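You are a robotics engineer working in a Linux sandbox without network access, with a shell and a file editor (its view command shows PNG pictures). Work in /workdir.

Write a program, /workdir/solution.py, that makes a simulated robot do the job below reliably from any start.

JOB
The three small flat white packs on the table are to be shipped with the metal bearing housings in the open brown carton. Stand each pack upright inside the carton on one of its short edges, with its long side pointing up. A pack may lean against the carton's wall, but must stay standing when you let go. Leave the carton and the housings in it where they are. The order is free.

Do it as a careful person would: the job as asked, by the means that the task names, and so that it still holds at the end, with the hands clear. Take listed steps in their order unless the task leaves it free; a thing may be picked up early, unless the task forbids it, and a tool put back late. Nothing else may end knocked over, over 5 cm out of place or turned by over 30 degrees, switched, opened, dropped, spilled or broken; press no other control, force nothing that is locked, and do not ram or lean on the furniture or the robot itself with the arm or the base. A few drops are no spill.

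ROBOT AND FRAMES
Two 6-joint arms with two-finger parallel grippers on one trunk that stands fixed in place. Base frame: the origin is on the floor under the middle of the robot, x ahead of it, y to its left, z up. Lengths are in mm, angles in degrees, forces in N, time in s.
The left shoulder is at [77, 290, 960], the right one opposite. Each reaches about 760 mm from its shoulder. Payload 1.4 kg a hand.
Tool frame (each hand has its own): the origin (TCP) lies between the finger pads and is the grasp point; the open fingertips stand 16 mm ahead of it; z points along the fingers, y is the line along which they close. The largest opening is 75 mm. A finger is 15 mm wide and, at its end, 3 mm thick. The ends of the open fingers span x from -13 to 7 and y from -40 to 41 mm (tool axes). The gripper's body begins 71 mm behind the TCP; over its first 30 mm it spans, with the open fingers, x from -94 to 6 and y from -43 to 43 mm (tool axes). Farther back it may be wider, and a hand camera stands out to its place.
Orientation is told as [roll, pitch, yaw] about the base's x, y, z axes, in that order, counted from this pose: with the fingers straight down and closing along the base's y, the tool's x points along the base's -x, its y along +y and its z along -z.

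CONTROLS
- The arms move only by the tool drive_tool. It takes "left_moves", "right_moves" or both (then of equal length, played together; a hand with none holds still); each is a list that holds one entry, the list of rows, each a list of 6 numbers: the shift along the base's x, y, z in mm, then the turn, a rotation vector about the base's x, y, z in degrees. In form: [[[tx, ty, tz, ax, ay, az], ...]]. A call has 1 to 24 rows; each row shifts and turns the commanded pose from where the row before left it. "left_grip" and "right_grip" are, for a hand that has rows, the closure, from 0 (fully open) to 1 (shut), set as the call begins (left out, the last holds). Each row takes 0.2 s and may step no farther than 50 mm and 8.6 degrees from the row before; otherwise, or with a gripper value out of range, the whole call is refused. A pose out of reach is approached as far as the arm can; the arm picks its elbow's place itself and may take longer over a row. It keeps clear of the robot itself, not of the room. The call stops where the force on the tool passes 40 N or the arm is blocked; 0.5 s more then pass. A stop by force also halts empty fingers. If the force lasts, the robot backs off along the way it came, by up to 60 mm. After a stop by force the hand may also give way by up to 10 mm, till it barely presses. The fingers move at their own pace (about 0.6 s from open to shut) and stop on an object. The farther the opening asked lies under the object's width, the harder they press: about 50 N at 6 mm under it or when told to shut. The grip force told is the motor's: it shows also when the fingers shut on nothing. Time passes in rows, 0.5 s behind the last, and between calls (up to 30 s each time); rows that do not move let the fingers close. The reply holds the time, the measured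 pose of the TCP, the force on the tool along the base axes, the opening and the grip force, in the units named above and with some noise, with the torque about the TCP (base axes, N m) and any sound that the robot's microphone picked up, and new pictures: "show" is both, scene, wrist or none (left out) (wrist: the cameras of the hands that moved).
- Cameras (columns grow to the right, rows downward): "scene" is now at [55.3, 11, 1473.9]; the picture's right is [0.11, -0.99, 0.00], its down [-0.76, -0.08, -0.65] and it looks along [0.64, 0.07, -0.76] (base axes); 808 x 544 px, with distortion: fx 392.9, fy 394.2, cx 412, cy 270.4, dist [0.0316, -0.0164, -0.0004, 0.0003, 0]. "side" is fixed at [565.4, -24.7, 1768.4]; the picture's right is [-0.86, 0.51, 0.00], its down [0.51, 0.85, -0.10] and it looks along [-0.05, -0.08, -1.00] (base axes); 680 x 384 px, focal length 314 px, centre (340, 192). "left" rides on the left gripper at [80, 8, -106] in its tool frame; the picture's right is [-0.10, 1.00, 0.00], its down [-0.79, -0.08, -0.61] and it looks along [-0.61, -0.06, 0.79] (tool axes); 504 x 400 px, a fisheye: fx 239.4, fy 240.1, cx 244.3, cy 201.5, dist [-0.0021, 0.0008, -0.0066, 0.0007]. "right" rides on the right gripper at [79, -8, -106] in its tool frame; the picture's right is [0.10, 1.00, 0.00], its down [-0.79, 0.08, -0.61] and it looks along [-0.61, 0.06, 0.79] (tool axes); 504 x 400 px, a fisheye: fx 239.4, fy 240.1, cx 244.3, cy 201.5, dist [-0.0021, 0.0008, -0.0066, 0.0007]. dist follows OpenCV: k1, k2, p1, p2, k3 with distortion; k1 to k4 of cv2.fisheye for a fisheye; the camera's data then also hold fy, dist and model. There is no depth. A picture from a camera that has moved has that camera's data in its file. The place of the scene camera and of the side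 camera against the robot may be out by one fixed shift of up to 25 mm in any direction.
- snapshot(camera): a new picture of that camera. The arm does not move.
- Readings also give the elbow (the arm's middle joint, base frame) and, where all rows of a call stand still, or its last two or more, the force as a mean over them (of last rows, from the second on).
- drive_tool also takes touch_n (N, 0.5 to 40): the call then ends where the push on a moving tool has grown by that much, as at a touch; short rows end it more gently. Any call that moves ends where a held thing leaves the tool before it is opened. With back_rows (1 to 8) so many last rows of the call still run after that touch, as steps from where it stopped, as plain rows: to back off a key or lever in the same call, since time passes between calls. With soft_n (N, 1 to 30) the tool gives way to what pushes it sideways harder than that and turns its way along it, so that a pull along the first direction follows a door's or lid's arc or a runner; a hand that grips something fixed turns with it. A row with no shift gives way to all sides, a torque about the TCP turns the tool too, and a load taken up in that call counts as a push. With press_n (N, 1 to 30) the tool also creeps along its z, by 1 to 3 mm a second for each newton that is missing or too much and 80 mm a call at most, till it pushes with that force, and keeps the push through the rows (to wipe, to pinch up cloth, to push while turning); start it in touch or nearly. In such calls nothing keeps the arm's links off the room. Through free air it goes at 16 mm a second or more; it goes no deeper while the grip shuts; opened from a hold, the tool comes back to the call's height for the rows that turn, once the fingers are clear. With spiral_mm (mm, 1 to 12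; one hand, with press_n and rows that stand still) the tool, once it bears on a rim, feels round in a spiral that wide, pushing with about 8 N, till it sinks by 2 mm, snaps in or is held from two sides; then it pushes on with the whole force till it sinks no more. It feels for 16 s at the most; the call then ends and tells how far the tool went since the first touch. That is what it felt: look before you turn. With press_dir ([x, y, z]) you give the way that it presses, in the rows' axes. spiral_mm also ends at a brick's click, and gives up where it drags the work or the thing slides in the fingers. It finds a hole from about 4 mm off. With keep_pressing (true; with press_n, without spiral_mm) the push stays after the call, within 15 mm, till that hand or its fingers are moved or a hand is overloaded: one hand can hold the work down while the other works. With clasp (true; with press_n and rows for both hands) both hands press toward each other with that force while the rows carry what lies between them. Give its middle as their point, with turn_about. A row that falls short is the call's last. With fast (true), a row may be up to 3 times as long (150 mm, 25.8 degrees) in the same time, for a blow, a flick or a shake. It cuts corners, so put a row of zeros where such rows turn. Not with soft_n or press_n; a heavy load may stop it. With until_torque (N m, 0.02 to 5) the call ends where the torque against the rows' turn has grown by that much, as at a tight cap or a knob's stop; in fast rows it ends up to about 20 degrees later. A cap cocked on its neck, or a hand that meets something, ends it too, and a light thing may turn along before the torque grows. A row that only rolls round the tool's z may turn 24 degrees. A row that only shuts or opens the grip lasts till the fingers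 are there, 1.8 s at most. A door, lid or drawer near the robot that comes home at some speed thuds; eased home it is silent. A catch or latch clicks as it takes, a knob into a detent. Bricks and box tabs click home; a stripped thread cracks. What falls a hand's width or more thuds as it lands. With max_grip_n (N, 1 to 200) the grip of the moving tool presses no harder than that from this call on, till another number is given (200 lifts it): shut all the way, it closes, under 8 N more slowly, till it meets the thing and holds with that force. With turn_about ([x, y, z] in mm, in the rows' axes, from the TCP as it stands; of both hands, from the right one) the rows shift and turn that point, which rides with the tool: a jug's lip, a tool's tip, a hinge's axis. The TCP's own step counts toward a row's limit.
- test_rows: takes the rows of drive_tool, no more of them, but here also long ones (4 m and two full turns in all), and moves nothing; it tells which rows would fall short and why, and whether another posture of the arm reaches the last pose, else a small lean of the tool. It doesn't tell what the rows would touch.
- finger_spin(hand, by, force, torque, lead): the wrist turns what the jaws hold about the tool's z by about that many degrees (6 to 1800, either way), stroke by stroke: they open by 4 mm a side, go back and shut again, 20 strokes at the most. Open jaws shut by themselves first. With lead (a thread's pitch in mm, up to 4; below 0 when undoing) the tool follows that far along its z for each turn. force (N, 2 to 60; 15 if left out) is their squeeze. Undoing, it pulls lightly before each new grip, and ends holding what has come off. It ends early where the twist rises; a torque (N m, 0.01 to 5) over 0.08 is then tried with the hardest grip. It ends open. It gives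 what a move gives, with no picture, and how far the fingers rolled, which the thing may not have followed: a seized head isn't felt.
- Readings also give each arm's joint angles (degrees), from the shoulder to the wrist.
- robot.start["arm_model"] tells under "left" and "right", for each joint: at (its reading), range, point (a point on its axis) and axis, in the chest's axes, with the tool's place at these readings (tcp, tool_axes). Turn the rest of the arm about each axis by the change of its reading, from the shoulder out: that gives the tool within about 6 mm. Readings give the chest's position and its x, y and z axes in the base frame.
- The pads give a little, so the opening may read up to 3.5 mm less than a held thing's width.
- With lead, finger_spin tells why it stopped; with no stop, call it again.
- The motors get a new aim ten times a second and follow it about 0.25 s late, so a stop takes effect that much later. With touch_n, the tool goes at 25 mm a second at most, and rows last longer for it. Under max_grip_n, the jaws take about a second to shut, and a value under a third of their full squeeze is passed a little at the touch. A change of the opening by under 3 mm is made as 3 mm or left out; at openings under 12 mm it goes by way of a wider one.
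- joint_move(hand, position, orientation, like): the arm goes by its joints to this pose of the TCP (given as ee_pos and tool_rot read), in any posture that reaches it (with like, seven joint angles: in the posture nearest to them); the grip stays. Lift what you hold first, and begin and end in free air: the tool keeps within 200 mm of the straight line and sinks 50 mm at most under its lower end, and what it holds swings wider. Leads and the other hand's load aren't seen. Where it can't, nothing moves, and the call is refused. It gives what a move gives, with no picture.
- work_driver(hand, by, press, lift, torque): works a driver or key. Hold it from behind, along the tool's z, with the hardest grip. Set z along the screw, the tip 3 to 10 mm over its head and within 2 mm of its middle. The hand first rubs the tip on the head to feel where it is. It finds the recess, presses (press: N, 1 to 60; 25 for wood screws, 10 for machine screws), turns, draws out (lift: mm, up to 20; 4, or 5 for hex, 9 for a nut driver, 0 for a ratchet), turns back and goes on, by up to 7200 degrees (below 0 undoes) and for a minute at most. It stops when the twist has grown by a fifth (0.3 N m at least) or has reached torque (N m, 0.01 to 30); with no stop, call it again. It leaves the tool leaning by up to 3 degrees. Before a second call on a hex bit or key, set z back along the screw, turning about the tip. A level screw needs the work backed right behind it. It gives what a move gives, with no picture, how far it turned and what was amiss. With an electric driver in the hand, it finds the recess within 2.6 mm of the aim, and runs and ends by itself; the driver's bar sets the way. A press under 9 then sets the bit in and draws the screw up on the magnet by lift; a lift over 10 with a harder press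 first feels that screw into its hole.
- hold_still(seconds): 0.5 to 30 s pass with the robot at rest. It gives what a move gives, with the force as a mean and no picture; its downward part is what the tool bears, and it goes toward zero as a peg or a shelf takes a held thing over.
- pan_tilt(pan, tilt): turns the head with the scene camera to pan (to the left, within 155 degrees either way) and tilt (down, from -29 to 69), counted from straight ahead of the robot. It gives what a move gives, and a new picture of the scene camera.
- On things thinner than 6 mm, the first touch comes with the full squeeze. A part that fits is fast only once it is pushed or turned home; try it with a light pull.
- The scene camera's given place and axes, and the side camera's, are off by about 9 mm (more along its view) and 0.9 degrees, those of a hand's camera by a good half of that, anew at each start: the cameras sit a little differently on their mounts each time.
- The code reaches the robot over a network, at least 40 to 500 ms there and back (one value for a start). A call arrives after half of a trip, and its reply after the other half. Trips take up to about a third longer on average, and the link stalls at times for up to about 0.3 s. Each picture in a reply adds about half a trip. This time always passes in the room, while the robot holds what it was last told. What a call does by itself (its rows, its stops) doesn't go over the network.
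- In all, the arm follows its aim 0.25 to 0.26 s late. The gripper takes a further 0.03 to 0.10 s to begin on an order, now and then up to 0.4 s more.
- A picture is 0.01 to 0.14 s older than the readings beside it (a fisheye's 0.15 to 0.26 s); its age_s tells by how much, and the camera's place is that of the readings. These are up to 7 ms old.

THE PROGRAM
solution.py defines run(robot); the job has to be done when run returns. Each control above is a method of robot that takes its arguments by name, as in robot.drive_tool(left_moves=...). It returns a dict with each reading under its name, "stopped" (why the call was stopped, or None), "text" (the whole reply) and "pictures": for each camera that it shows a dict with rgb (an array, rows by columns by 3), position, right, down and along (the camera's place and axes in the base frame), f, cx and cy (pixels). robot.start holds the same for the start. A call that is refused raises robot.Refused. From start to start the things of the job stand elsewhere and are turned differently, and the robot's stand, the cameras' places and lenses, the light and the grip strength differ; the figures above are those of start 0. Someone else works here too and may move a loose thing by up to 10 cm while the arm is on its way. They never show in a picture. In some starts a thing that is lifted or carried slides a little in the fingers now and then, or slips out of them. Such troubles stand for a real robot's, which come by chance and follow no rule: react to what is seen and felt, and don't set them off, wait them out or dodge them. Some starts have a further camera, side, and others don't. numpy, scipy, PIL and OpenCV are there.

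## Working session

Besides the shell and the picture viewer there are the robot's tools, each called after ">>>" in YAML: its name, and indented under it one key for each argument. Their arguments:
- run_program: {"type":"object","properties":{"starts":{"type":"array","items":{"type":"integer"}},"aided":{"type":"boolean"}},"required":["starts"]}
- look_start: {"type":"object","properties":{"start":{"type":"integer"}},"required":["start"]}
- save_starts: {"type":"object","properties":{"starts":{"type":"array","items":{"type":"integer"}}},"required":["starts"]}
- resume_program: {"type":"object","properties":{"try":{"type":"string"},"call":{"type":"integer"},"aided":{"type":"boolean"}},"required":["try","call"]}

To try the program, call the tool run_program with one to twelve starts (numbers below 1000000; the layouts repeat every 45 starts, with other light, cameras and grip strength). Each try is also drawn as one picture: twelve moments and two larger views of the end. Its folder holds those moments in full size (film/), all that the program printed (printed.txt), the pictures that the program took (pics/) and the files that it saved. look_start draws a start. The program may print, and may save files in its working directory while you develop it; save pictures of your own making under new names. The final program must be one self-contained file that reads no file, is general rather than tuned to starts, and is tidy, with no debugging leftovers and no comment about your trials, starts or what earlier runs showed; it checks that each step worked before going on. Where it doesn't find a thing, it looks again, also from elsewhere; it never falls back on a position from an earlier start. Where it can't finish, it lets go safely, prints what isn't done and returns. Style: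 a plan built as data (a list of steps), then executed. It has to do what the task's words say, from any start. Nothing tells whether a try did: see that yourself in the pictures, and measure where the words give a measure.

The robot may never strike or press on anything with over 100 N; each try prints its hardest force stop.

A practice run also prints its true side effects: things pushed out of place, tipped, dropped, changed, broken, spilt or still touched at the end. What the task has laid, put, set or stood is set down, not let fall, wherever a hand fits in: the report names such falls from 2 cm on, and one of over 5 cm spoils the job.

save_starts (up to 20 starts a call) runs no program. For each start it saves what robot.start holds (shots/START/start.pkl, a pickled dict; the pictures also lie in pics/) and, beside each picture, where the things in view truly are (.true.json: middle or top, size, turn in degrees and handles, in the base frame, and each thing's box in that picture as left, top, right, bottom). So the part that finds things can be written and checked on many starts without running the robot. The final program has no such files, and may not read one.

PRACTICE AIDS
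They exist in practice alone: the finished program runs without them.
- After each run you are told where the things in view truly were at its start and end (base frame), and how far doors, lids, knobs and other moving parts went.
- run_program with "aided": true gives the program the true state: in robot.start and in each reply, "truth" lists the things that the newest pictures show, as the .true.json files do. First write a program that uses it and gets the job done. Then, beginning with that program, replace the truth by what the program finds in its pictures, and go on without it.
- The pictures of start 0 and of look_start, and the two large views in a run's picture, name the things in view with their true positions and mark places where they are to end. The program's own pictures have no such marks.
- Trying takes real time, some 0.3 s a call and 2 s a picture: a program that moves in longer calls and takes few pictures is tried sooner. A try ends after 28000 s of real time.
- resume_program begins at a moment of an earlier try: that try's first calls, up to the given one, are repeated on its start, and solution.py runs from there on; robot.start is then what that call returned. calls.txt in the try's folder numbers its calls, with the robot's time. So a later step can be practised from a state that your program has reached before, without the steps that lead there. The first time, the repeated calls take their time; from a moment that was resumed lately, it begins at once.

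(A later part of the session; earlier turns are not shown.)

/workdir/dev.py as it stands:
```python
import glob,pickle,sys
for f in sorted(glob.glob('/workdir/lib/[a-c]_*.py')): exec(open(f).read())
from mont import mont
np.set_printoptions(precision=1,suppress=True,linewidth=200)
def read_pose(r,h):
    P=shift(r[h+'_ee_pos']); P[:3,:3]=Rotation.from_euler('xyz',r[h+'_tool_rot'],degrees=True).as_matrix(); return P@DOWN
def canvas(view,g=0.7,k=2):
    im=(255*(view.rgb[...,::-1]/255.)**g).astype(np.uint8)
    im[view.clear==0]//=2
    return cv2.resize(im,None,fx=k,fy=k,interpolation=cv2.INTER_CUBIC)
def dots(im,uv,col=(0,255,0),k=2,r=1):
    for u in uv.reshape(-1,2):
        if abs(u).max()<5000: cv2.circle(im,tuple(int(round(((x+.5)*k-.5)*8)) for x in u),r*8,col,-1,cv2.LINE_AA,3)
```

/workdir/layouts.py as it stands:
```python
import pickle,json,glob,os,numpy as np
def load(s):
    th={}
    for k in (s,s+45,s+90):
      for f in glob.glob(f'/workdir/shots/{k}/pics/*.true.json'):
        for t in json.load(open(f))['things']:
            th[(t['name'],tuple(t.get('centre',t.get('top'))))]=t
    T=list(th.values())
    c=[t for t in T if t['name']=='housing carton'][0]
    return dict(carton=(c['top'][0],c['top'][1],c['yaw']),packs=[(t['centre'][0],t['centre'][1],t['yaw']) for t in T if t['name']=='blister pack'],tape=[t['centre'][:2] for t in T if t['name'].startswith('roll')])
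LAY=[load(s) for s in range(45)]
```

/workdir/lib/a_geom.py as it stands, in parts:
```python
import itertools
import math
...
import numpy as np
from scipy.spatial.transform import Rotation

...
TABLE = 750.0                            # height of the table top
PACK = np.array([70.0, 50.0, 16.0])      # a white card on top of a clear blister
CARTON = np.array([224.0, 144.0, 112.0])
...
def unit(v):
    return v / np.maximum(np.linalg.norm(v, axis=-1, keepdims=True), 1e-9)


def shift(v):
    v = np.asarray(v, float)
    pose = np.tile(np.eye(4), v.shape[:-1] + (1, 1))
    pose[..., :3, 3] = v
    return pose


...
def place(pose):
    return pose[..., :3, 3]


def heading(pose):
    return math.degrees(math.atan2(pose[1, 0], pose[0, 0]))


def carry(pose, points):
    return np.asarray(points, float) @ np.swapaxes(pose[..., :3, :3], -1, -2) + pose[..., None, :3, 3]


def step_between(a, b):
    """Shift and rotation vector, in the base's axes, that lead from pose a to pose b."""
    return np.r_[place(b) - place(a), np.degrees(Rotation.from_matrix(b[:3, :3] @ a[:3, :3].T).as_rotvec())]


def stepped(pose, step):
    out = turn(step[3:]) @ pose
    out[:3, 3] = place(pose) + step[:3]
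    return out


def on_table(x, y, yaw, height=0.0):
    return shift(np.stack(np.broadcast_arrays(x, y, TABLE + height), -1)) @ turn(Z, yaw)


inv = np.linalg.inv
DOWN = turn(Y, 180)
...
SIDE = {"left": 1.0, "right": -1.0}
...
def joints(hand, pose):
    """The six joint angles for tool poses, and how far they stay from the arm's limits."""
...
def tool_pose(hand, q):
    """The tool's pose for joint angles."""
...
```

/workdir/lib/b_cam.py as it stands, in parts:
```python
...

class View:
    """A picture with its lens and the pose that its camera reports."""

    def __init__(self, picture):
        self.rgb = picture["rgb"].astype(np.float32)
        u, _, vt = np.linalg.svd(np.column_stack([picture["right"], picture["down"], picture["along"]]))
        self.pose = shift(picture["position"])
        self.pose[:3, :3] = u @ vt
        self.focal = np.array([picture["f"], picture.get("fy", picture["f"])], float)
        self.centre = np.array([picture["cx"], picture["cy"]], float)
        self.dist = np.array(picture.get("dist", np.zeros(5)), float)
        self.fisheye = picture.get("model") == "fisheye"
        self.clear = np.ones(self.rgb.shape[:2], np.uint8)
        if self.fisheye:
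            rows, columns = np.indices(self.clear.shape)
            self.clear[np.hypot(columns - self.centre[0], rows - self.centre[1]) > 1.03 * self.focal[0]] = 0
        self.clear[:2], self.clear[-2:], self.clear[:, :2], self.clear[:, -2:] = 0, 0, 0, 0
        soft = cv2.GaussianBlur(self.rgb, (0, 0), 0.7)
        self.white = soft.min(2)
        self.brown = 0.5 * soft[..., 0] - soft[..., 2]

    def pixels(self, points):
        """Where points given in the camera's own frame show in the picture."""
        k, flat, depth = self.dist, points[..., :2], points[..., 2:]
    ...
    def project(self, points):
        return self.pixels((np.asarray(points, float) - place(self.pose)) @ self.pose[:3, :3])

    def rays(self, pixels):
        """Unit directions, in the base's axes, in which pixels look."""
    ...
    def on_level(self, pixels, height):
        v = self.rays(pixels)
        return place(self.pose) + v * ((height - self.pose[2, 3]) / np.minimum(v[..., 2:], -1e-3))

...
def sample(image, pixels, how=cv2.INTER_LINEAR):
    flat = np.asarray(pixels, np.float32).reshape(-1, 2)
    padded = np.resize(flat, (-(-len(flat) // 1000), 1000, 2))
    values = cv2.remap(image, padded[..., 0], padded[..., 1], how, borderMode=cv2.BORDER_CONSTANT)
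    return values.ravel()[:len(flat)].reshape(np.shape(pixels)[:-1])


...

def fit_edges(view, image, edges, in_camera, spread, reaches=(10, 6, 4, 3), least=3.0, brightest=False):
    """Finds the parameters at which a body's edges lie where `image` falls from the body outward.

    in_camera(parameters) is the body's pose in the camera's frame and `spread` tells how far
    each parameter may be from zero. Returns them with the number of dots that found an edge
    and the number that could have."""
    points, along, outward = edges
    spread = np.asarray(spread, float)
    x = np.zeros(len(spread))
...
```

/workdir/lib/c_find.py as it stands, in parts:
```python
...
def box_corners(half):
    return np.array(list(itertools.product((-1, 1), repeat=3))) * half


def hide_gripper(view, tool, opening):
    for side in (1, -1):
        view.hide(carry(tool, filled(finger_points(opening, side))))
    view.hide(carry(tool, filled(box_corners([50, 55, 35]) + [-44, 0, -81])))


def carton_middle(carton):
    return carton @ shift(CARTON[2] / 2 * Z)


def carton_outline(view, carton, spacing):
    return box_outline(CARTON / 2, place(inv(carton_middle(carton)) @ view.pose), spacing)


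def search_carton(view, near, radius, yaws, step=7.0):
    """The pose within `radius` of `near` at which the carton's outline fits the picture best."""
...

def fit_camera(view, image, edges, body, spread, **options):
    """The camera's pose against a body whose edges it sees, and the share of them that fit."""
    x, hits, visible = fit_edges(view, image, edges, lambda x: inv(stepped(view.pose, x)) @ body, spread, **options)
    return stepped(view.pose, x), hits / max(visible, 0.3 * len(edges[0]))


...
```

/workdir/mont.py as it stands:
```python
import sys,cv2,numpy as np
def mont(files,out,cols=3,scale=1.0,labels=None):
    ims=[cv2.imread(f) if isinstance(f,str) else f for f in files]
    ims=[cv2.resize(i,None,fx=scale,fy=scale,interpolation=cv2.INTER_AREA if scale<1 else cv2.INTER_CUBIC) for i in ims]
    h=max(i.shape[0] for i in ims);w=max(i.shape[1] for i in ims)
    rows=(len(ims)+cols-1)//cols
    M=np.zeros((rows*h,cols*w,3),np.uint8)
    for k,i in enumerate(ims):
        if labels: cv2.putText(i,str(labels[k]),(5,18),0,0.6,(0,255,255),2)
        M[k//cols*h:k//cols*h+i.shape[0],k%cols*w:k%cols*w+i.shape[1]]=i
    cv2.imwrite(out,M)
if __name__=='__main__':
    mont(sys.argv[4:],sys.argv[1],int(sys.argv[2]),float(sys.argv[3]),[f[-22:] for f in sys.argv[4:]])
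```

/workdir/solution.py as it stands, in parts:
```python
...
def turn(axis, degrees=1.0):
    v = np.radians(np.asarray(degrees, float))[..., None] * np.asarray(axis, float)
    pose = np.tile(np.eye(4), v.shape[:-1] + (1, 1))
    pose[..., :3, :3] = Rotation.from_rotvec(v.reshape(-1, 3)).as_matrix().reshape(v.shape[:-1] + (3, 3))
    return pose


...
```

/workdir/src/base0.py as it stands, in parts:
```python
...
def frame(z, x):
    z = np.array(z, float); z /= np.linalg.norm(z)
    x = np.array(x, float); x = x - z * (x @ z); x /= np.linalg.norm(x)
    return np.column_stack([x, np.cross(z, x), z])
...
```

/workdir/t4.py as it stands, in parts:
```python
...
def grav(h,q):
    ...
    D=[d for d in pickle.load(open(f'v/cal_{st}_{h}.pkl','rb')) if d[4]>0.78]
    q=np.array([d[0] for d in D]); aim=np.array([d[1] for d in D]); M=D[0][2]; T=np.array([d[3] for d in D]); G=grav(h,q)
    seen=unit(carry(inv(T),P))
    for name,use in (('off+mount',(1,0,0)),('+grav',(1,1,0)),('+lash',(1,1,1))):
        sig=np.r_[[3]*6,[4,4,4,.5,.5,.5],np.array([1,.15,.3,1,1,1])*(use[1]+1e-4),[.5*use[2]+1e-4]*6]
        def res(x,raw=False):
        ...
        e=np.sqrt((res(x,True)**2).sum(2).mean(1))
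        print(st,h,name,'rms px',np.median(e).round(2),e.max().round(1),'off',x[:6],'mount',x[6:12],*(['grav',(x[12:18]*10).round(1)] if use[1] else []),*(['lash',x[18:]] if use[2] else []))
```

View /workdir/v/a.png

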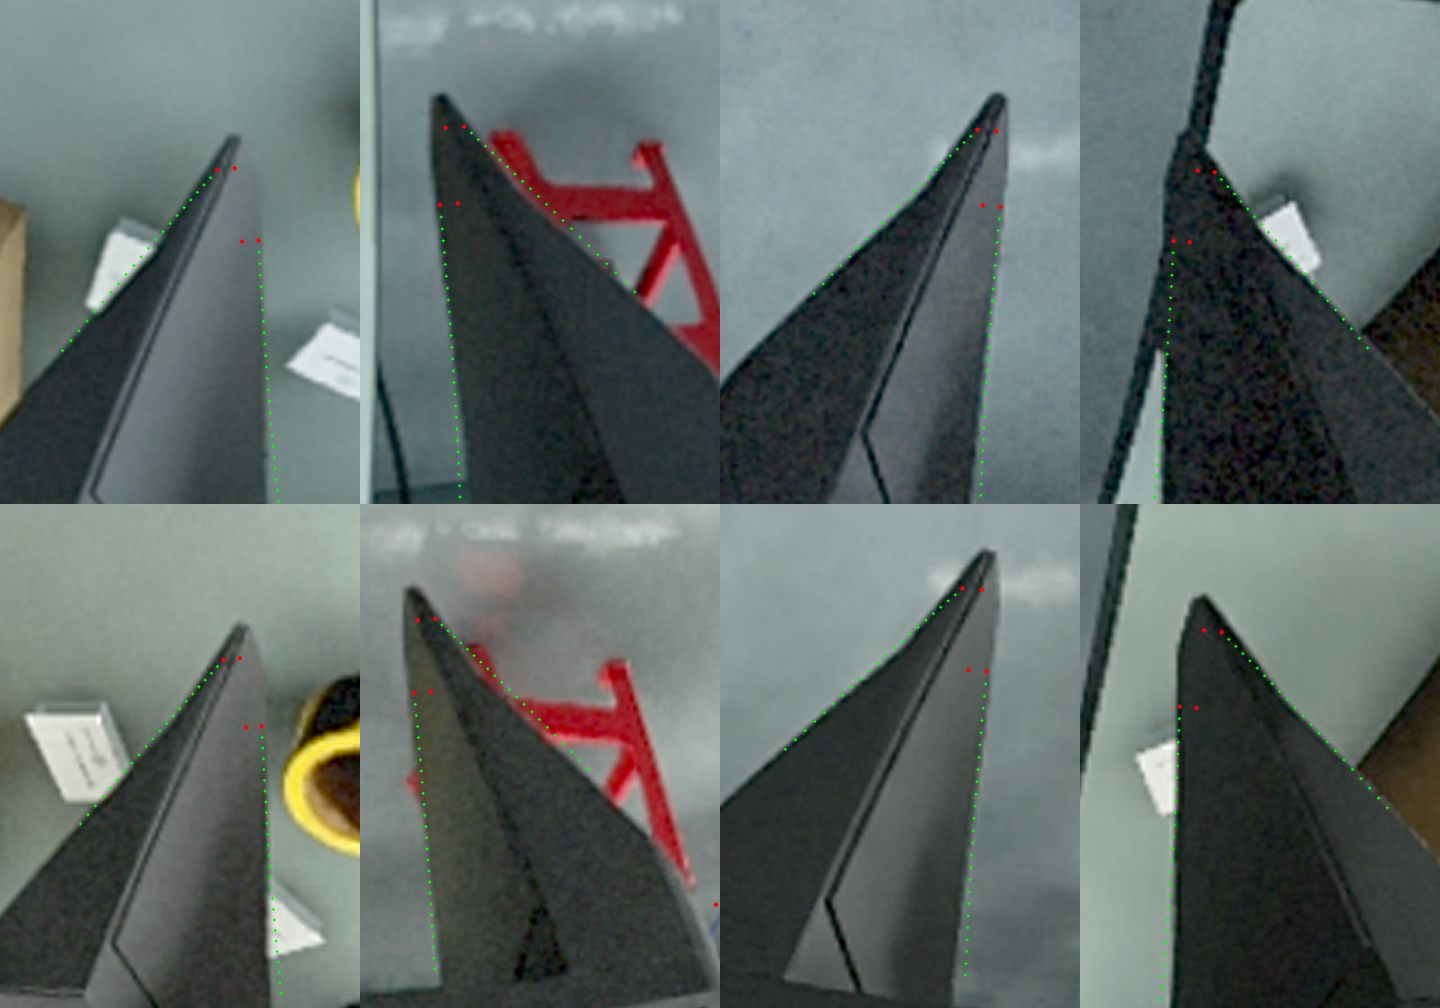

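```bash
cd /workdir && cat >> lib/c_find.py <<'E'

def find_fingertips(view, tool, opening, brightness):
    """The camera's pose in the tool's frame, from where the two dark fingertips show; None if they don't."""
    tips, seen = [], []
    for side in (1, -1):
        wedge = (np.array([(7, 0, 16), (7, 2.5, 16), (-8, 0, 16), (-30, 0, -6), (7, 10, -12)]) + opening / 2 * Y)
        at = view.project(carry(tool, wedge * [1, side, 1]))
        corner = np.round(at[0]).astype(int) - [13, 8]
        shape = np.zeros((8 * 27, 8 * 27), np.float32)
        cv2.fillConvexPoly(shape, cv2.convexHull(np.round((at - corner + 0.5) * 8).astype(np.int32)), -1.0)
        shape = cv2.GaussianBlur(cv2.resize(shape, (27, 27), interpolation=cv2.INTER_AREA), (0, 0), 1.0)
        window = brightness[corner[1] - 25:corner[1] + 52, corner[0] - 25:corner[0] + 52]
        match = cv2.resize(cv2.matchTemplate(window, shape, cv2.TM_CCOEFF_NORMED), None, fx=5, fy=5,
                           interpolation=cv2.INTER_CUBIC)
        _, quality, _, best = cv2.minMaxLoc(match)
        if quality < 0.6:
            return None
        tips.append(wedge[0] * [1, side, 1])
        seen.append(at[0] + (np.array(best) - 2) / 5 - 25)
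    eye, spread = inv(tool) @ view.pose, np.array([5, 5, 5, 0.5, 0.5, 0.5])
    fit = least_squares(lambda x: np.r_[(view.pixels(carry(inv(stepped(eye, x)), tips)) - seen).ravel() / 0.4,
                                        x / spread], np.zeros(6))
    return stepped(eye, fit.x) if fit.cost < 12 else None

E
sed -i 's/^from scipy.spatial.transform import Rotation/from scipy.optimize import least_squares\nfrom scipy.spatial.transform import Rotation/' lib/a_geom.py
cat > t5.py <<'E'
from dev import *
R={h:[] for h in SIDE}
for s in range(50):
    r=pickle.load(open(f'shots/{s}/start.pkl','rb'))
    for h in SIDE:
        v=View(r['pictures'][h]); tool=read_pose(r,h)
        e=find_fingertips(v,tool,r[h+'_gripper_width'],v.white)
        if e is not None: R[h].append(step_between(inv(tool)@v.pose,e))
for h in SIDE: a=np.array(R[h]); print(h,len(a),a.mean(0),np.median(a,0),a.std(0),abs(a).max(0))
for st in (8,34):
  L=pickle.load(open(f'runs/010_start{st}/log.pkl','rb'))
  for h in SIDE:
    V=[(View(s['pictures'][h]),r,tag) for tag,s,r,aim in L if h in s['pictures']]
    for grp in ([0],[1],[2],range(3,7),range(7,11),range(11,15),range(15,19)):
        v,r,_=V[grp[0]]; tool=read_pose(r,h)
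        e=find_fingertips(v,tool,r[h+'_gripper_width'],np.mean([V[i][0].white for i in grp],0))
        print(st,h,grp,r[h+'_gripper_width'],None if e is None else step_between(inv(tool)@v.pose,e))
E
python3 t5.py
```

```text
left 22 [-2.5  0.4  3.6  0.2 -0.  -0.3] [-1.9  1.   3.5  0.2 -0.  -0.3] [3.7 2.6 5.1 0.3 0.1 0.4] [10.4  4.4 11.7  1.   0.1  1.6]
right 41 [ 1.2  1.   0.6 -0.1  0.   0.1] [ 1.7  1.1  0.5 -0.1  0.   0.1] [4.9 3.3 5.4 0.2 0.1 0.4] [10.8  9.9 15.1  0.8  0.2  1.3]
8 left [0] 75.0 [ 5.3  4.3 -3.6  0.4  0.1 -0.8]
8 left [1] 50.0 [ 6.3  4.3 -5.9  0.6  0.1 -1.1]
8 left [2] 23.0 [ 4.1  3.9 -1.7  0.2  0.1 -0.4]
8 left range(3, 7) 74.7 None
8 left range(7, 11) 74.7 None
8 left range(11, 15) 74.7 None
8 left range(15, 19) 74.7 None
8 right [0] 75.0 [-9.4 -4.1  4.5  0.3 -0.1 -0.3]
8 right [1] 50.0 None
8 right [2] 23.0 [-7.  -3.5  5.7 -0.3 -0.1  0.8]
8 right range(3, 7) 74.9 None
8 right range(7, 11) 74.9 None
8 right range(11, 15) 74.9 None
8 right range(15, 19) 74.9 [-7.   0.7 14.7 -0.8  0.   1.3]
34 left [0] 75.0 [-0.5  2.2  9.3 -0.1  0.1 -0.1]
34 left [1] 50.0 None
34 left [2] 23.0 None
34 left range(3, 7) 75.0 None
34 left range(7, 11) 75.0 None
34 left range(11, 15) 75.0 None
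34 left range(15, 19) 75.0 [ 0.8  1.5  8.8 -0.2  0.1  0.2]
34 right [0] 75.0 [ 3.3 -3.9  1.8  0.3  0.1 -0.3]
34 right [1] 50.0 [ 3.6 -3.   2.3 -0.1  0.1  0.4]
34 right [2] 23.0 [ 4.9 -3.4  0.4 -0.1  0.1  0.3]
34 right range(3, 7) 75.0 None
34 right range(7, 11) 75.0 None
34 right range(11, 15) 75.0 None
34 right range(15, 19) 75.0 [ 2.6 -2.7  3.1  0.3  0.1 -0.3]
```

```bash
cd /workdir && cat > t6.py <<'E'
from dev import *
def tip(view,tool,opening,side,par):
    a,b,c,d,cut,size=par; size=int(size)
    wedge=(np.array([(7,0,16),(7,a,16),(-8,-c,16),(-30,-d,-6),(7,b,-12)])+opening/2*Y)
    at=view.project(carry(tool,wedge*[1,side,1]))
    corner=np.round(at[0]).astype(int)-[size//2,size//3]
    shape=np.zeros((8*size,8*size),np.float32)
    cv2.fillConvexPoly(shape,cv2.convexHull(np.round((at-corner+0.5)*8).astype(np.int32)),-1.0)
    shape=cv2.GaussianBlur(cv2.resize(shape,(size,size),interpolation=cv2.INTER_AREA),(0,0),1.0)
    win=view.white[corner[1]-25:corner[1]+25+size,corner[0]-25:corner[0]+25+size]
    win=np.minimum(win,np.percentile(win,cut))
    m=cv2.resize(cv2.matchTemplate(win,shape,cv2.TM_CCOEFF_NORMED),None,fx=5,fy=5,interpolation=cv2.INTER_CUBIC)
    _,q,_,best=cv2.minMaxLoc(m); return q,(np.array(best)-2)/5-25
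S={}
for d in ('008_start17','009_start107','009_start62','010_start8','010_start34','006_start8'):
    try: L=pickle.load(open(f'runs/{d}/log.pkl','rb'))
    except: continue
    for l in L:
        h=list(l[1]['pictures'])[0]
        if l[2][h+'_gripper_width']>73: S.setdefault((d,h),[]).append((View(l[1]['pictures'][h]),read_pose(l[2],h),l[2][h+'_gripper_width']))
for par in [(2.5,10,0,0,100,27),(2.5,10,0,0,100,19),(2.5,10,0,0,60,19),(2,9,0,0,60,19),(2,9,1,1,60,19),(1.5,9,0,0,60,15),(2,11,0,0,60,19)]:
    tot=[];out=[]
    for k,V in S.items():
        for side in (1,-1):
            r=[tip(v,t,w,side,par) for v,t,w in V]; q=np.array([x[0] for x in r]); o=np.array([x[1] for x in r]); m=np.median(o[q>=np.median(q)],0)
            tot+=list(zip(q,np.linalg.norm(o-m,axis=1))); out.append(m)
    t=np.array(tot); print(par,'meanq',t[:,0].mean().round(3),[(th,(t[:,0]>th).sum(),np.percentile(t[t[:,0]>th,1],[50,90,100]).round(1)) for th in (.8,.88)],len(t))
E
python3 t6.py
```

```text
(2.5, 10, 0, 0, 100, 27) meanq 0.709 [(0.8, np.int64(65), array([ 1. ,  4.5, 39.4])), (0.88, np.int64(43), array([ 0.9,  4.2, 39.4]))] 180
(2.5, 10, 0, 0, 100, 19) meanq 0.768 [(0.8, np.int64(90), array([ 1. , 11. , 39.2])), (0.88, np.int64(64), array([ 0.8,  3.1, 29.7]))] 180
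(2.5, 10, 0, 0, 60, 19) meanq 0.803 [(0.8, np.int64(112), array([ 1.5, 20.3, 54.4])), (0.88, np.int64(78), array([ 0.9,  5.7, 37.5]))] 180
(2, 9, 0, 0, 60, 19) meanq 0.804 [(0.8, np.int64(109), array([ 1.5, 19.6, 38.7])), (0.88, np.int64(79), array([ 1. ,  5.9, 37.8]))] 180
(2, 9, 1, 1, 60, 19) meanq 0.799 [(0.8, np.int64(107), array([ 1.5, 20.2, 38.2])), (0.88, np.int64(79), array([ 1.2,  6.1, 37.9]))] 180
(1.5, 9, 0, 0, 60, 15) meanq 0.829 [(0.8, np.int64(120), array([ 1.7, 21.1, 46.9])), (0.88, np.int64(89), array([ 1. ,  6.6, 38.7]))] 180
(2, 11, 0, 0, 60, 19) meanq 0.803 [(0.8, np.int64(109), array([ 1.5, 19.7, 54.5])), (0.88, np.int64(78), array([ 1. ,  5.7, 37.9]))] 180
```

```bash
cd /workdir && python3 - <<'E'
s=open('lib/c_find.py').read()
s=s[:s.index('\ndef find_fingertips')]
s+='''
def find_fingertip(view, behind, tool, opening, side):
    """A fingertip's place in the tool's frame and the pixel at which it shows, or None.

    `behind` is the same view with the fingers out of the way."""
    wedge = (np.array([(7, 0, 16), (7, 2.5, 16), (-8, 0, 16), (-30, 0, -6), (7, 10, -12)]) + opening / 2 * Y)
    wedge[:, 1] *= side
    at = view.project(carry(tool, wedge))
    size, search = 23, 24
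    column, row = np.round(at[0]).astype(int) - [size // 2, size // 3]
    shape = np.zeros((8 * size, 8 * size), np.float32)
    cv2.fillConvexPoly(shape, cv2.convexHull(np.round((at - [column, row] + 0.5) * 8).astype(np.int32)), 1.0)
    shape = cv2.GaussianBlur(cv2.resize(shape, (size, size), interpolation=cv2.INTER_AREA), (0, 0), 1.0)
    window = np.s_[row - search:row + search + size, column - search:column + search + size]
    cover = np.clip(2.0 * (behind.white[window] - view.white[window]) / (behind.white[window] + 15), 0, 1)
    match = cv2.resize(cv2.matchTemplate(cover, shape, cv2.TM_CCOEFF_NORMED), None, fx=5, fy=5,
                       interpolation=cv2.INTER_CUBIC)
    _, quality, _, best = cv2.minMaxLoc(match)
    print(round(quality,2),end=' ')
    return (wedge[0], at[0] + (np.array(best) - 2) / 5 - search) if quality > 0.8 else None

'''
open('lib/c_find.py','w').write(s)
E
cat > t5.py <<'E'
from dev import *
for st in (8,34):
  L=pickle.load(open(f'runs/010_start{st}/log.pkl','rb'))
  for h in SIDE:
    V=[(View(s['pictures'][h]),r,tag) for tag,s,r,aim in L if h in s['pictures']]
    for a,b in ((0,2),(1,2)):
        v,r,_=V[a]; tool=read_pose(r,h); F=[find_fingertip(v,V[b][0],tool,r[h+'_gripper_width'],s) for s in (1,-1)]
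        if None in F: print('none'); continue
        tips,seen=np.array([f[0] for f in F]),np.array([f[1] for f in F]); eye=inv(tool)@v.pose; spread=np.array([5,5,5,.5,.5,.5])
        fit=least_squares(lambda x: np.r_[(view.pixels(carry(inv(stepped(eye,x)),tips))-seen).ravel()/0.5,x/spread],np.zeros(6)) if (view:=v) else 0
        print(st,h,a,fit.x,round(fit.cost,1))
E
python3 t5.py
```

```text
0.97 0.86 8 left 0 [ 4.6  4.5 -2.3  0.1  0.1 -0.3] 1.3
0.96 0.91 8 left 1 [ 5.   4.4 -3.2  0.1  0.1 -0.3] 1.6
0.99 0.99 8 right 0 [-9.4 -4.1  3.9  0.3 -0.1 -0.3] 3.0
0.97 0.98 8 right 1 [-7.5 -3.6  4.5  0.2 -0.1 -0.1] 2.0
0.99 0.73 none
0.96 0.77 none
0.69 0.98 none
0.98 0.97 34 right 1 [ 3.6 -3.1  1.2 -0.   0.1  0.2] 0.6
```

```bash
cd /workdir && python3 - <<'E'
s=open('t4.py').read()
s=s.replace("for name,use in (('off+mount',(1,0,0)),('+grav',(1,1,0)),('+lash',(1,1,1))):","for name,use in (('gain',(1,1,0)),('gain+lash',(1,1,1))):")
s=s.replace("G=grav(h,q)","G=(q-[30,25,80,45,90,0])/50").replace("np.array([1,.15,.3,1,1,1])","np.array([1,1,1,1,1,1.])").replace("(x[12:18]*10)","(x[12:18])")
open('t4b.py','w').write(s)
E
python3 t4b.py
```

```text
8 left gain rms px 0.95 1.9 off [-0.9 -1.1  1.9 -0.7 -1.5  0.8] mount [ 5.7  3.2 -3.3 -0.2 -1.  -0.1] grav [ 0.2  0.3 -0.2 -0.2 -0.1 -0.1]
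8 left gain+lash rms px 0.67 1.5 off [-0.8 -0.8  1.9 -1.1 -1.4  0.8] mount [ 6.   3.3 -5.6 -0.2 -0.9 -0.1] grav [ 0.3  0.1 -0.2  0.1 -0.1 -0. ] lash [-0.1  0.   0.   0.   0.1 -0. ]
8 right gain rms px 1.15 2.1 off [-1.4  2.5 -2.   2.5 -1.4 -0.2] mount [-7.1 -2.2  0.2  0.2 -0.4  0.1] grav [-1.8 -0.6  0.4  0.3 -0.  -0.1]
8 right gain+lash rms px 0.81 2.6 off [-1.3  2.5 -2.   2.6 -1.2 -0.1] mount [-7.7 -2.   0.1  0.1 -0.4  0.1] grav [-1.2 -0.3  0.4  0.   0.4  0. ] lash [-0.2 -0.1  0.1  0.3 -0.1 -0. ]
34 left gain rms px 1.03 2.8 off [-0.1  0.2  0.6 -0.8 -0.2 -1.8] mount [ 0.8  0.5  2.3 -0.4 -0.2  0. ] grav [ 0.1 -0.3 -0.2  0.   0.7 -0.1]
34 left gain+lash rms px 0.83 2.4 off [-0.1  0.3  0.5 -0.7 -0.1 -1.7] mount [ 1.1  0.2  1.9 -0.4 -0.3  0. ] grav [ 0.2 -0.2 -0.1  0.2  0.5  0. ] lash [-0.1 -0.  -0.  -0.1  0.1 -0.2]
34 right gain rms px 1.4 2.3 off [-1.7  3.4 -3.5  5.9 -0.4  2.4] mount [-0.8 -3.4 -2.8 -0.1  1.   0.1] grav [-0.8 -0.6  0.5  0.3  0.5 -0.2]
34 right gain+lash rms px 1.0 1.9 off [-1.6  3.2 -3.1  5.8 -0.3  2.4] mount [-1.3 -3.2 -2.4 -0.   1.   0.1] grav [-0.3 -0.9  0.1 -0.1  0.6 -0.2] lash [-0.2 -0.   0.1  0.1  0.  -0. ]
```

```bash
cd /workdir && python3 - <<'E'
s=open('lib/b_cam.py').read()
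s=s[:s.index('def fit_edges')]
s=s.replace('''        self.white = soft.min(2)
        self.brown = 0.5 * soft[..., 0] - soft[..., 2]
''','''        self.white = soft.min(2)
        self.brown = 25 * (np.log(soft[..., 0] + 8) - 1.3 * np.log(soft[..., 2] + 8))
        self.card_layers = (self.white ** 3 / 255 ** 2, self.white)
        self.carton_layers = (self.brown, 0.25 * soft[..., 0] - soft[..., 2])
''')
s+='''Fit = collections.namedtuple("Fit", "pose miss share")


def fit_edges(view, layers, edges, guess, doubt, reaches):
    """Moves a body's pose, in the camera's frame, till its edges lie where the picture falls off outward.

    The first of `layers` picks the edge and the second places it. `doubt` is the covariance of the
    step from `guess` to the true pose. The result holds the pose, a function that weighs any pose
    against the edges found, and the share of the outline that fits."""
    points, along, outward = edges
    dots, firmness, step = np.arange(len(points)), inv(doubt), np.zeros(6)
    for far in reaches:
        pose = stepped(guess, step)
        at = view.pixels(carry(pose, points))
        tangent = unit(view.pixels(carry(pose, points + along)) - at)
        normal = tangent[:, ::-1] * [1, -1]
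        normal *= np.sign(((view.pixels(carry(pose, points + outward)) - at) * normal).sum(1))[:, None]
        offsets = np.arange(-far - 1, far + 1.01, 0.5)
        line = at[:, None] + offsets[:, None] * normal[:, None]
        profiles = [sum(sample(layer, line + k * tangent[:, None]) for k in (-1, 0, 1)) / 3 for layer in layers]
        merit, fall = [profile[:, :-2] - profile[:, 2:] for profile in profiles]
        usable = sample(view.clear, line, cv2.INTER_NEAREST) > 0
        i = (merit * usable[:, :-2] * usable[:, 2:])[:, 1:-1].argmax(1) + 1
        for way in (1, 1, 1, -1, -1):
            i = np.clip(i + way * (fall[dots, i + way] > fall[dots, i]), 1, fall.shape[1] - 2)
        before, peak, after = fall[dots, i - 1], fall[dots, i], fall[dots, i + 1]
        found = offsets[i + 1] + np.clip((before - after) / np.minimum(before - 2 * peak + after, -1e-3), -2, 2) / 4
        visible = usable[:, len(offsets) // 2]
        good = visible & usable[dots, i] & usable[dots, i + 2] & (peak > 2.0)

        def miss(pose):
            return ((view.pixels(carry(pose, points)) - at) * normal).sum(1) - found

        for _ in range(4):
            r, slope = with_slope(lambda s: miss(stepped(guess, s)), step)
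            weight = good / (1 + (r / max(0.6, far / 5)) ** 2) / EDGE_NOISE ** 2
            step = step - np.linalg.solve(slope.T * weight @ slope + firmness, slope.T * weight @ r + firmness @ step)
    pose = stepped(guess, step)
    fits = good & (abs(miss(pose)) < 1.3)
    return Fit(pose, lambda pose: miss(pose) * fits / EDGE_NOISE, fits.sum() / max(visible.sum(), 0.3 * len(dots)))

'''
s=s.replace("class View:","EDGE_NOISE = 1.5                         # pixels; neighbouring dots of an edge err together\n\n\nclass View:").replace("pictures\n\n\nEDGE","pictures\n\nEDGE")
open('lib/b_cam.py','w').write(s)
s=open('lib/a_geom.py').read()
s=s.replace("import itertools","import collections\nimport itertools").replace("from scipy.optimize import least_squares\n","")
s=s.replace("def on_table(",'''def with_slope(function, x, among=None):
    """A function's value at x and its derivatives there."""
    value = function(x)
    slope = np.zeros((len(value), len(x)))
    for i in range(len(x)) if among is None else among:
        slope[:, i] = (function(x + 0.02 * (np.arange(len(x)) == i)) - value) / 0.02
    return value, slope


def on_table(''')
open('lib/a_geom.py','w').write(s)
s=open('lib/c_find.py').read()
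s=s[:s.index('def fit_camera')]+s[s.index('def find_fingertip'):]
s=s.replace("    print(round(quality,2),end=' ')\n","").replace("quality > 0.8","quality > 0.75").replace("np.clip(2.0 *","np.clip(3.0 *")
s+='''
def find_cards(view):
    """Poses of the packs that lie flat in a picture, the likeliest first."""
    found = []
    for level in range(235, 55, -12):
        bright = ((view.white > level) & (view.clear > 0)).astype(np.uint8)
        for contour in cv2.findContours(bright, cv2.RETR_LIST, cv2.CHAIN_APPROX_NONE)[0]:
            if not 80 < cv2.contourArea(contour) < 40000 or view.rays(contour[::8, 0])[:, 2].max() > -0.15:
                continue
            rim = view.on_level(contour[:, 0], TABLE + PACK[2])[:, :2].astype(np.float32)
            middle, sides, yaw = cv2.minAreaRect(rim)
            error = max(*abs(np.sort(sides) / PACK[1::-1] - 1), 1 - cv2.contourArea(rim) / max(np.prod(sides), 1))
            if error < 0.24:
                found.append((error, on_table(*middle, yaw + 90 * (sides[0] < sides[1]), PACK[2] / 2)))
    cards = []
    for _, card in sorted(found, key=lambda f: f[0]):
        if all(distance(card, other) > 35 for other in cards):
            cards.append(card)
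    return cards

'''
open('lib/c_find.py','w').write(s)
s=open('lib/a_geom.py').read()
s=s.replace("def heading(",'''def distance(a, b):
    return np.linalg.norm(place(a) - place(b), axis=-1)


def heading(''')
open('lib/a_geom.py','w').write(s)
E
cat > lib/d_belief.py <<'E'

# ----------------------------------------------------------------------------- what is known, and how well

WOBBLE = np.array([1.5, 1.5, 1.5, 0.3, 0.3, 0.3])
MID_POSTURE = np.array([25.0, 35.0, 70.0, 40.0, 90.0, 0.0])


class Belief:
    """A Kalman filter over the errors of both arms and their cameras and the places of things on the table."""

    def __init__(self):
        self.mean, self.cover, self.slots = np.zeros(0), np.zeros((0, 0)), {}

    def start(self, name, value, spread):
        if name not in self.slots:
            self.slots[name] = len(self.mean) + np.arange(len(spread))
            self.mean, self.cover = np.pad(self.mean, (0, len(spread))), np.pad(self.cover, (0, len(spread)))
        self.fade(name, 0.0, spread)
        self.mean[self.slots[name]] = value

    def fade(self, name, keep, spread):
        i = self.slots[name]
        self.mean[i] *= keep
        self.cover[i] *= keep
        self.cover[:, i] *= keep
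        self.cover[i, i] += (1 - keep ** 2) * np.square(spread)

    def loosen(self, name, spread):
        self.cover[self.slots[name], self.slots[name]] += np.square(spread)

    def of(self, name, state=None):
        return (self.mean if state is None else state)[self.slots[name]]

    def among(self, names):
        return np.concatenate([self.slots[name] for name in names])

    def doubt(self, pose_of, names):
        """A pose that follows from the state, with its covariance."""
        pose = pose_of(self.mean)
        slope = with_slope(lambda state: step_between(pose, pose_of(state)), self.mean, self.among(names))[1]
        return pose, slope @ self.cover @ slope.T

    def observe(self, miss, names, limit=np.inf):
        """Takes in residuals of unit noise, unless they would strain the state by more than `limit`."""
        state, firmness = self.mean, inv(self.cover)
        for _ in range(3):
            r, slope = with_slope(miss, state, self.among(names))
            cover = inv(firmness + slope.T @ slope)
            state = state - cover @ (slope.T @ r + firmness @ (state - self.mean))
        if (state - self.mean) @ firmness @ (state - self.mean) > limit:
            return False
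        self.mean, self.cover = state, (cover + cover.T) / 2
        return True

E
cat > lib/e_arm.py <<'E'

# ----------------------------------------------------------------------------- one arm


class Trouble(Exception):
    """A step did not go as it should."""


class Arm:
    """Moves one hand. Poses are true ones, save for `read` and `aim`, which are in the motors' terms."""

    def __init__(self, robot, hand, belief):
        self.robot, self.hand, self.belief = robot, hand, belief
        self.take(robot.start)
        self.aim = self.read
        self.lens = inv(self.read) @ View(robot.start["pictures"][hand]).pose
        self.errors = [(hand, name) for name in ("offsets", "gains", "wobble", "mount")]
        for name, spread in zip(self.errors, ([2.5] * 6, [0.015] * 6, WOBBLE, [4.5] * 3 + [0.5] * 3)):
            belief.start(name, 0.0, spread)

    def take(self, reply):
        self.read = shift(reply[self.hand + "_ee_pos"])
        self.read[:3, :3] = Rotation.from_euler("xyz", reply[self.hand + "_tool_rot"], degrees=True).as_matrix()
        self.read = self.read @ DOWN
        self.opening = reply[self.hand + "_gripper_width"]
        self.force = np.array(reply[self.hand + "_contact_force"])
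        self.reply = reply

    def tool(self, state=None, read=None):
        """Where the tool truly is at a reading."""
        read = self.read if read is None else read
        offsets, gains, wobble = (self.belief.of(name, state) for name in self.errors[:3])
        q = joints(self.hand, read)[0]
        told, true = tool_pose(self.hand, [q, q + offsets + gains * (q - MID_POSTURE)])
        return stepped(true @ inv(told) @ read, wobble)

    def mount(self, state=None):
        """The camera's pose in the tool's frame."""
        return stepped(self.lens, self.belief.of(self.errors[3], state))

    def camera(self, state=None):
        return self.tool(state) @ self.mount(state)

    def reading(self, pose):
        """What the motors read when the tool is truly at a pose."""
        read = pose
        for _ in range(3):
            read = read @ inv(self.tool(read=read)) @ pose
        return read

    def drive(self, aims, pace=1.0, rest=1, grip=None, **options):
        """Leads the commanded pose through `aims`; False where the robot ended a call early."""
        rows, last = [], self.aim
        for aim in aims:
            step = step_between(last, aim)
            count = max(1, math.ceil(row_share(step) / pace))
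            rows += [(step / count).tolist()] * count
            last = aim
        rows += [[0.0] * 6] * rest
        if grip is not None:
            options[self.hand + "_grip"] = grip
        for i in range(0, len(rows), 24):
            before = self.read
            self.take(self.robot.drive_tool(**{self.hand + "_moves": [rows[i:i + 24]]}, **options))
            self.belief.fade(self.errors[2], math.exp(-row_share(step_between(before, self.read)) / 5), WOBBLE)
            if self.reply["stopped"] or "out of reach" in self.reply["text"]:
                self.aim = self.read
                return False
        self.aim = last
        return True

    def swing(self, *poses, **options):
        """Goes through the poses with all joints turning evenly in between."""
        aims, last = [], self.aim
        for goal in map(self.reading, poses):
            way = tool_pose(self.hand, np.linspace(joints(self.hand, last)[0], joints(self.hand, goal)[0], 80))
            for pose, following in zip(way[:-1], way[1:]):
                if row_share(step_between(last, following)) > 0.98:
                    aims.append(pose)
                    last = pose
            aims.append(goal)
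            last = goal
        return self.drive(aims, **options)

    def look(self):
        view = View(self.robot.snapshot(camera=self.hand)["pictures"][self.hand])
        self.place_view(view)
        hide_gripper(view, self.tool(), self.opening)
        return view

    def place_view(self, view):
        view.pose = self.camera()


def row_share(step):
    """How many full rows a step takes."""
    return max(np.linalg.norm(step[:3]) / 48, np.linalg.norm(step[3:]) / 8.3)

E
cat > lib/f_see.py <<'E'

# ----------------------------------------------------------------------------- measuring with a hand's camera


def carton_pose(belief, state=None):
    return on_table(*belief.of("carton", state))


def pack_pose(belief, state=None):
    return on_table(*belief.of("pack", state), PACK[2] / 2)


def measure(arm, view, name, body_of, layers, edges, starts, least):
    """Fits a body's edges from each start, and takes the best fit into the belief if it is good enough."""
    def seen(state):
        return inv(arm.camera(state)) @ body_of(state)

    names = arm.errors + [name]
    doubt = arm.belief.doubt(seen, names)[1] + np.diag(np.square([0.5] * 3 + [0.1] * 3))
    fit = max((fit_edges(view, layers, edges, inv(view.pose) @ start, doubt, reaches) for start, reaches in starts),
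              key=lambda fit: fit.share)
    taken = fit.share >= least and arm.belief.observe(lambda state: fit.miss(seen(state)), names, 40)
    arm.place_view(view)
    return fit.share if taken else 0.0


def see_carton(arm, view, radius=0.0):
    """Measures the carton's outline, after a search of the given radius for it."""
    carton = carton_pose(arm.belief)
    starts = [(carton_middle(carton), (6, 4, 3))]
    if radius:
        yaws = heading(carton) + np.linspace(-1, 1, 9) * radius / 4
        carton = search_carton(view, place(carton), radius, yaws)[1]
        starts = [(carton_middle(carton), reaches) for reaches in ((14, 10, 6, 4, 3), (7, 7, 5, 4, 3))]
    return measure(arm, view, "carton", lambda state: carton_middle(carton_pose(arm.belief, state)),
                   view.carton_layers, carton_outline(view, carton, 5.0), starts, 0.7)

E
sed -i 's/\[a-c\]_/[a-j]_/' dev.py
cat > t7.py <<'E'
from dev import *
from layouts import LAY
import time
class Fake:
    def __init__(s,st): s.start=pickle.load(open(f'shots/{st}/start.pkl','rb'))
    def snapshot(s,camera): return s.shot
for st in (8,34):
    L=pickle.load(open(f'runs/010_start{st}/log.pkl','rb')); rb=Fake(st); B=Belief(); A={h:Arm(rb,h,B) for h in SIDE}
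    B.start('carton',np.array(LAY[st]['carton'])+[20,-15,4],[25,25,5]); n={h:0 for h in SIDE}; out=[]
    for tag,s,r,aim in L:
        if tag!='view': continue
        h=list(s['pictures'])[0]; a=A[h]; a.take(r); B.fade(a.errors[2],0.1,WOBBLE); rb.shot=s
        t=time.time(); v=a.look(); P=carry(carton_middle(carton_pose(B)),box_corners(CARTON/2)); u0=v.project(P)
        q=see_carton(a,v,70 if n[h]<1 else 25 if n[h]<3 else 0); n[h]+=q>0
        out.append(f"{h[0]}{q:.2f}/{np.linalg.norm(v.project(carry(carton_middle(carton_pose(B)),box_corners(CARTON/2)))-u0,axis=1).mean():.1f}")
    print(st,' '.join(out),round(time.time()-t,2)); print(B.of('carton'),LAY[st]['carton'])
    for h in SIDE: print(h,[B.of(e)*(50 if e[1]=='gains' else 1) for e in A[h].errors])
E
python3 t7.py
```

```text
8 l0.90/10.0 l0.94/0.9 l0.00/0.0 l0.86/6.1 l0.83/12.3 l0.91/0.7 l0.00/0.0 l0.86/1.4 l0.97/1.8 l0.79/1.7 l0.97/2.6 l0.93/2.0 l0.86/1.4 l0.88/1.1 l0.86/0.4 l0.00/0.0 r0.95/20.8 r0.81/9.1 r0.97/6.4 r0.96/2.2 r0.98/1.7 r0.98/1.0 r0.94/0.3 r0.79/1.0 r0.99/1.0 r0.82/0.7 r0.96/0.8 r0.93/1.7 r0.83/1.0 r0.90/0.8 r0.90/0.7 r0.91/0.6 0.05
[459.9 -45.  -19.9] (466.0, -30.0, -18.0)
left [array([ 1. , -0.7,  1.1, -0.7, -1.4,  0.5]), array([ 0.1,  0.4,  0. , -0.1,  0.1, -0.1]), array([-0. , -0.1, -0. ,  0. ,  0. , -0. ]), array([ 3.7,  2.8, -0.6, -0.3, -0.6, -0.1])]
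right [array([-2.7, -0.2,  1.3,  2.4, -1.5,  0.2]), array([-0.5,  0.4,  0.1,  0.2, -0.4, -0.1]), array([-0.3,  0.6, -0.1,  0.1, -0.1,  0.1]), array([-7. , -1.7,  1.3,  0.4, -0.4,  0.1])]
34 l0.89/5.4 l0.85/4.9 l0.91/1.1 l0.87/2.1 l0.98/3.8 l0.84/2.2 l0.82/2.3 l0.78/2.1 l0.88/2.7 l0.81/1.8 l0.79/1.0 l0.86/1.3 l0.81/0.8 l0.92/0.7 l0.95/1.2 l0.93/0.9 r0.90/23.0 r0.92/5.0 r0.95/1.3 r0.93/0.9 r0.91/2.9 r0.98/2.3 r0.96/1.5 r0.88/1.8 r0.93/0.7 r0.92/1.1 r0.86/1.4 r0.94/2.8 r0.78/1.6 r0.90/1.7 r0.93/2.1 r0.92/0.9 0.05
[476.9 -10.6 -32.6] (488.0, -1.0, -31.0)
left [array([ 1.6, -0.6,  1.6, -0.7, -0. , -1.8]), array([-0.2,  0.2, -0.2, -0.2,  0.2, -0.1]), array([ 0.6,  0.2,  0.8, -0.1,  0. , -0. ]), array([-0.4,  0.8,  3.2, -0.4, -0.2,  0. ])]
right [array([-2.1,  0.4,  0.4,  5.7, -0.7,  3. ]), array([-0.2,  0.2, -0. ,  0. , -0.2, -0. ]), array([-0.3, -0.3,  1.5,  0.1, -0. ,  0.1]), array([ 2.6, -3. , -0.4, -0.2,  0.4,  0.2])]
```

```bash
cd /workdir && cat > exp/e6.py <<'E'
def run(robot):
    B=Belief(); a=Arm(robot,'left',B); h='left'
    def show(tag,T):
        print(tag,'t',a.reply['time_s'],'aim-q',(joints(h,a.aim)[0]-joints(h,a.read)[0]).round(2).tolist(),'err',step_between(T,a.read)[:3],'F',a.force)
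    for T in (shift([400,150,900])@turn(Z,-25)@DOWN, shift([620,260,900])@turn(Y,-40)@DOWN):
        a.swing(T,rest=0); show('swing',T)
        for r in (1,3,10,20): a.drive([],rest=r); show('  rest%d'%r,T)
        for d in ((0,0,-30),(0,0,-3),(0,0,3),(0,0,3),(3,0,0),(3,0,0),(-3,0,0),(0,3,0),(0,-3,0),(0,0,30)):
            T=shift(d)@T; a.drive([T],rest=1); show(str(d),T)
        for d in ((0,0,-30),(10,10,0),(-5,-5,5)):
            T=shift(d)@T; a.drive([T],rest=1); show(str(d),T)
            for i in range(3):
                a.drive([stepped(a.aim,step_between(a.read,T))],rest=1); show('   int',T)
            a.drive([],rest=10); show('   rest',T)
    print('\n'*40)
E
cat lib/[a-f]_*.py exp/k0.py exp/e6.py > solution.py
```

```text
(no output)
```

>>> run_program:
  starts: [0]

```text
start 0: the program ran to its end; ended at 81 s after 60 calls; force stops 0; side effects: none; picture: runs/011_start0/film.png
truly, at the start (base frame, mm): blister pack middle [652.0, -214.0, 758.0], turned 4.0 degrees; housing carton top [642.0, -32.0, 753.0], turned -19.0 degrees; blister pack middle [695.0, 150.0, 758.0], turned -123.0 degrees; blister pack middle [659.0, 248.0, 758.0], turned -69.0 degrees; bearing in the bearing housing middle [591.0, 15.0, 776.0], slid to 0.0 (shut 0.0, open 7.0); roll of hazard tape middle [541.0, 325.0, 774.0], turned -90.0 degrees; bearing in the bearing housing middle [569.0, -33.0, 776.0], slid to 0.0 (shut 0.0, open 7.0); bearing housing middle [591.0, 15.0, 763.0], turned -19.0 degrees; bearing housing middle [569.0, -33.0, 763.0], turned -21.0 degrees; open carton middle [642.0, -32.0, 806.0], turned -19.0 degrees; bearing in the bearing housing middle [648.0, -5.0, 776.0], slid to 0.0 (shut 0.0, open 7.0); bearing housing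 middle [648.0, -5.0, 763.0], turned -19.0 degrees; bearing in the bearing housing middle [636.0, -59.0, 776.0], slid to 0.0 (shut 0.0, open 7.0); bearing housing middle [636.0, -59.0, 763.0], turned -19.0 degrees
truly, at the end (base frame, mm): blister pack middle [652.0, -214.0, 758.0], turned 4.0 degrees; housing carton top [642.0, -32.0, 753.0], turned -19.0 degrees; blister pack middle [695.0, 150.0, 758.0], turned -123.0 degrees; blister pack middle [659.0, 248.0, 758.0], turned -69.0 degrees; roll of hazard tape middle [541.0, 325.0, 774.0], turned -90.0 degrees; bearing in the bearing housing middle [591.0, 15.0, 776.0], slid to 0.0 (shut 0.0, open 7.0); bearing housing middle [591.0, 15.0, 763.0], turned -19.0 degrees; bearing in the bearing housing middle [648.0, -5.0, 776.0], slid to 0.0 (shut 0.0, open 7.0); bearing housing middle [648.0, -5.0, 763.0], turned -19.0 degrees; open carton middle [642.0, -32.0, 806.0], turned -19.0 degrees; bearing in the bearing housing middle [712.0, -24.0, 776.0], slid to 0.0 (shut 0.0, open 7.0); bearing in the bearing housing middle [569.0, -33.0, 776.0], slid to 0.0 (shut 0.0, open 7.0); bearing housing middle [712.0, -24.0, 763.0], turned -20.0 degrees; bearing housing middle [569.0, -33.0, 763.0], turned -21.0 degrees; bearing in the bearing housing middle [636.0, -59.0, 776.0], slid to 0.0 (shut 0.0, open 7.0); bearing housing middle [636.0, -59.0, 763.0], turned -19.0 degrees
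truly, parts that move: bearing in the bearing housing slides from 0 (shut) to 7 (open) mm: 0 at the start, 0 to 0 on the way, 0 at the end
] err [0.2 0.8 6.6] F [1.8 0.8 1.8]
(0, 0, -3) t 53.2 aim-q [0.11, 0.83, 0.1, -0.41, 0.37, 0.49] err [0.3 0.4 7.6] F [-1.3 -0.3  1.2]
(0, 0, 3) t 54.2 aim-q [0.09, 0.63, -0.21, 0.11, 0.35, 0.48] err [0.3 0.2 4.8] F [-1.7  0.6  0.9]
(0, 0, 3) t 55.2 aim-q [0.07, 0.38, -0.46, 0.29, 0.25, 0.44] err [-0.6  0.3  1.3] F [-4.2 -0.3 -0.2]
(3, 0, 0) t 56.2 aim-q [0.08, 0.86, -0.68, 0.45, 0.27, 0.39] err [-0.4  0.3  4.7] F [-6.8  0.5 -0.4]
(3, 0, 0) t 57.2 aim-q [0.07, 0.98, -0.81, 0.45, 0.27, 0.39] err [-0.8  0.3  5.1] F [-6.4  0.8 -0.9]
(-3, 0, 0) t 58.2 aim-q [0.09, 0.24, 0.32, -0.14, 0.29, 0.39] err [1.4 0.2 4. ] F [ 2.3 -0.3  0.2]
(0, 3, 0) t 59.2 aim-q [-0.15, 0.21, 0.33, -0.13, 0.07, 0.13] err [ 1.3 -1.7  3.8] F [0.3 0.  0.9]
(0, -3, 0) t 60.2 aim-q [0.05, 0.29, 0.19, -0.06, 0.27, 0.36] err [ 1.1 -0.1  3.8] F [-0.8  0.5  0.8]
(0, 0, 30) t 61.1 aim-q [-0.03, -1.13, -0.16, 0.01, 0.24, 0.38] err [ -2.   -0.5 -11.8] F [-6.9  0.9 -3.4]
(0, 0, -30) t 62.1 aim-q [0.02, 0.38, 0.96, -0.51, 0.33, 0.36] err [ 3.2 -0.7  8.6] F [ 0.7 -0.3  1.8]
   int t 63.1 aim-q [-0.08, 0.44, 0.73, -0.47, -0.07, 0.13] err [-0.7  0.  -0.8] F [ 4.6 -0.5  1.6]
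   int t 64.1 aim-q [-0.15, 0.48, 0.24, -0.25, -0.42, -0.09] err [-1.5  0.3 -2.2] F [-1.  -0.2  1.3]
   int t 65.1 aim-q [-0.08, 0.52, -0.23, -0.1, -0.15, -0.29] err [-1.7 -0.1 -2.3] F [-4.1  0.7 -0.1]
   rest t 67.7 aim-q [-0.08, 0.5, -0.18, -0.14, -0.15, -0.29] err [-1.6 -0.1 -2.2] F [-4.4 -0.3 -0.7]
(10, 10, 0) t 68.7 aim-q [-0.34, 0.83, -0.75, 0.8, -0.53, -0.3] err [ 0.5 -2.1  4.9] F [-6.2  0.4 -0.3]
   int t 69.7 aim-q [-0.17, 0.89, -0.94, 0.74, -0.24, -0.11] err [-0.9  1.  -0.7] F [-12.4  -0.3  -0.8]
   int t 70.6 aim-q [-0.09, 0.95, -0.92, 0.47, -0.12, 0.02] err [-0.8  0.6  0.1] F [-4.8 -0.9 -0.8]
   int t 71.6 aim-q [-0.08, 0.7, -0.34, -0.06, -0.04, 0.1] err [ 0.4 -0.1  0.2] F [-6.3 -1.   0.1]
   rest t 74.2 aim-q [-0.09, 0.76, -0.47, 0.11, -0.05, 0.1] err [ 0.5 -0.1  0.3] F [-6.   1.  -0.7]
(-5, -5, 5) t 75.2 aim-q [0.33, -1.11, -0.0, 0.23, 0.38, 0.37] err [ -0.7   2.5 -10.2] F [ 5.9  0.7 -1.7]
   int t 76.2 aim-q [0.18, -0.71, -0.19, 0.01, 0.26, 0.32] err [-1.  -1.1  2.2] F [ 5.7 -0.3 -1. ]
   int t 77.2 aim-q [0.09, -0.37, -0.31, -0.21, 0.17, 0.34] err [-1.  -0.5  2. ] F [ 2.6 -0.1 -0.1]
   int t 78.2 aim-q [0.07, -0.05, -0.48, -0.17, 0.04, 0.33] err [-0.2  0.1  2.1] F [0.3 0.  0.3]
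   rest t 80.8 aim-q [0.07, -0.04, -0.45, -0.21, 0.04, 0.33] err [-0.2  0.1  2.3] F [ 1.5 -1.  -0.9]
```

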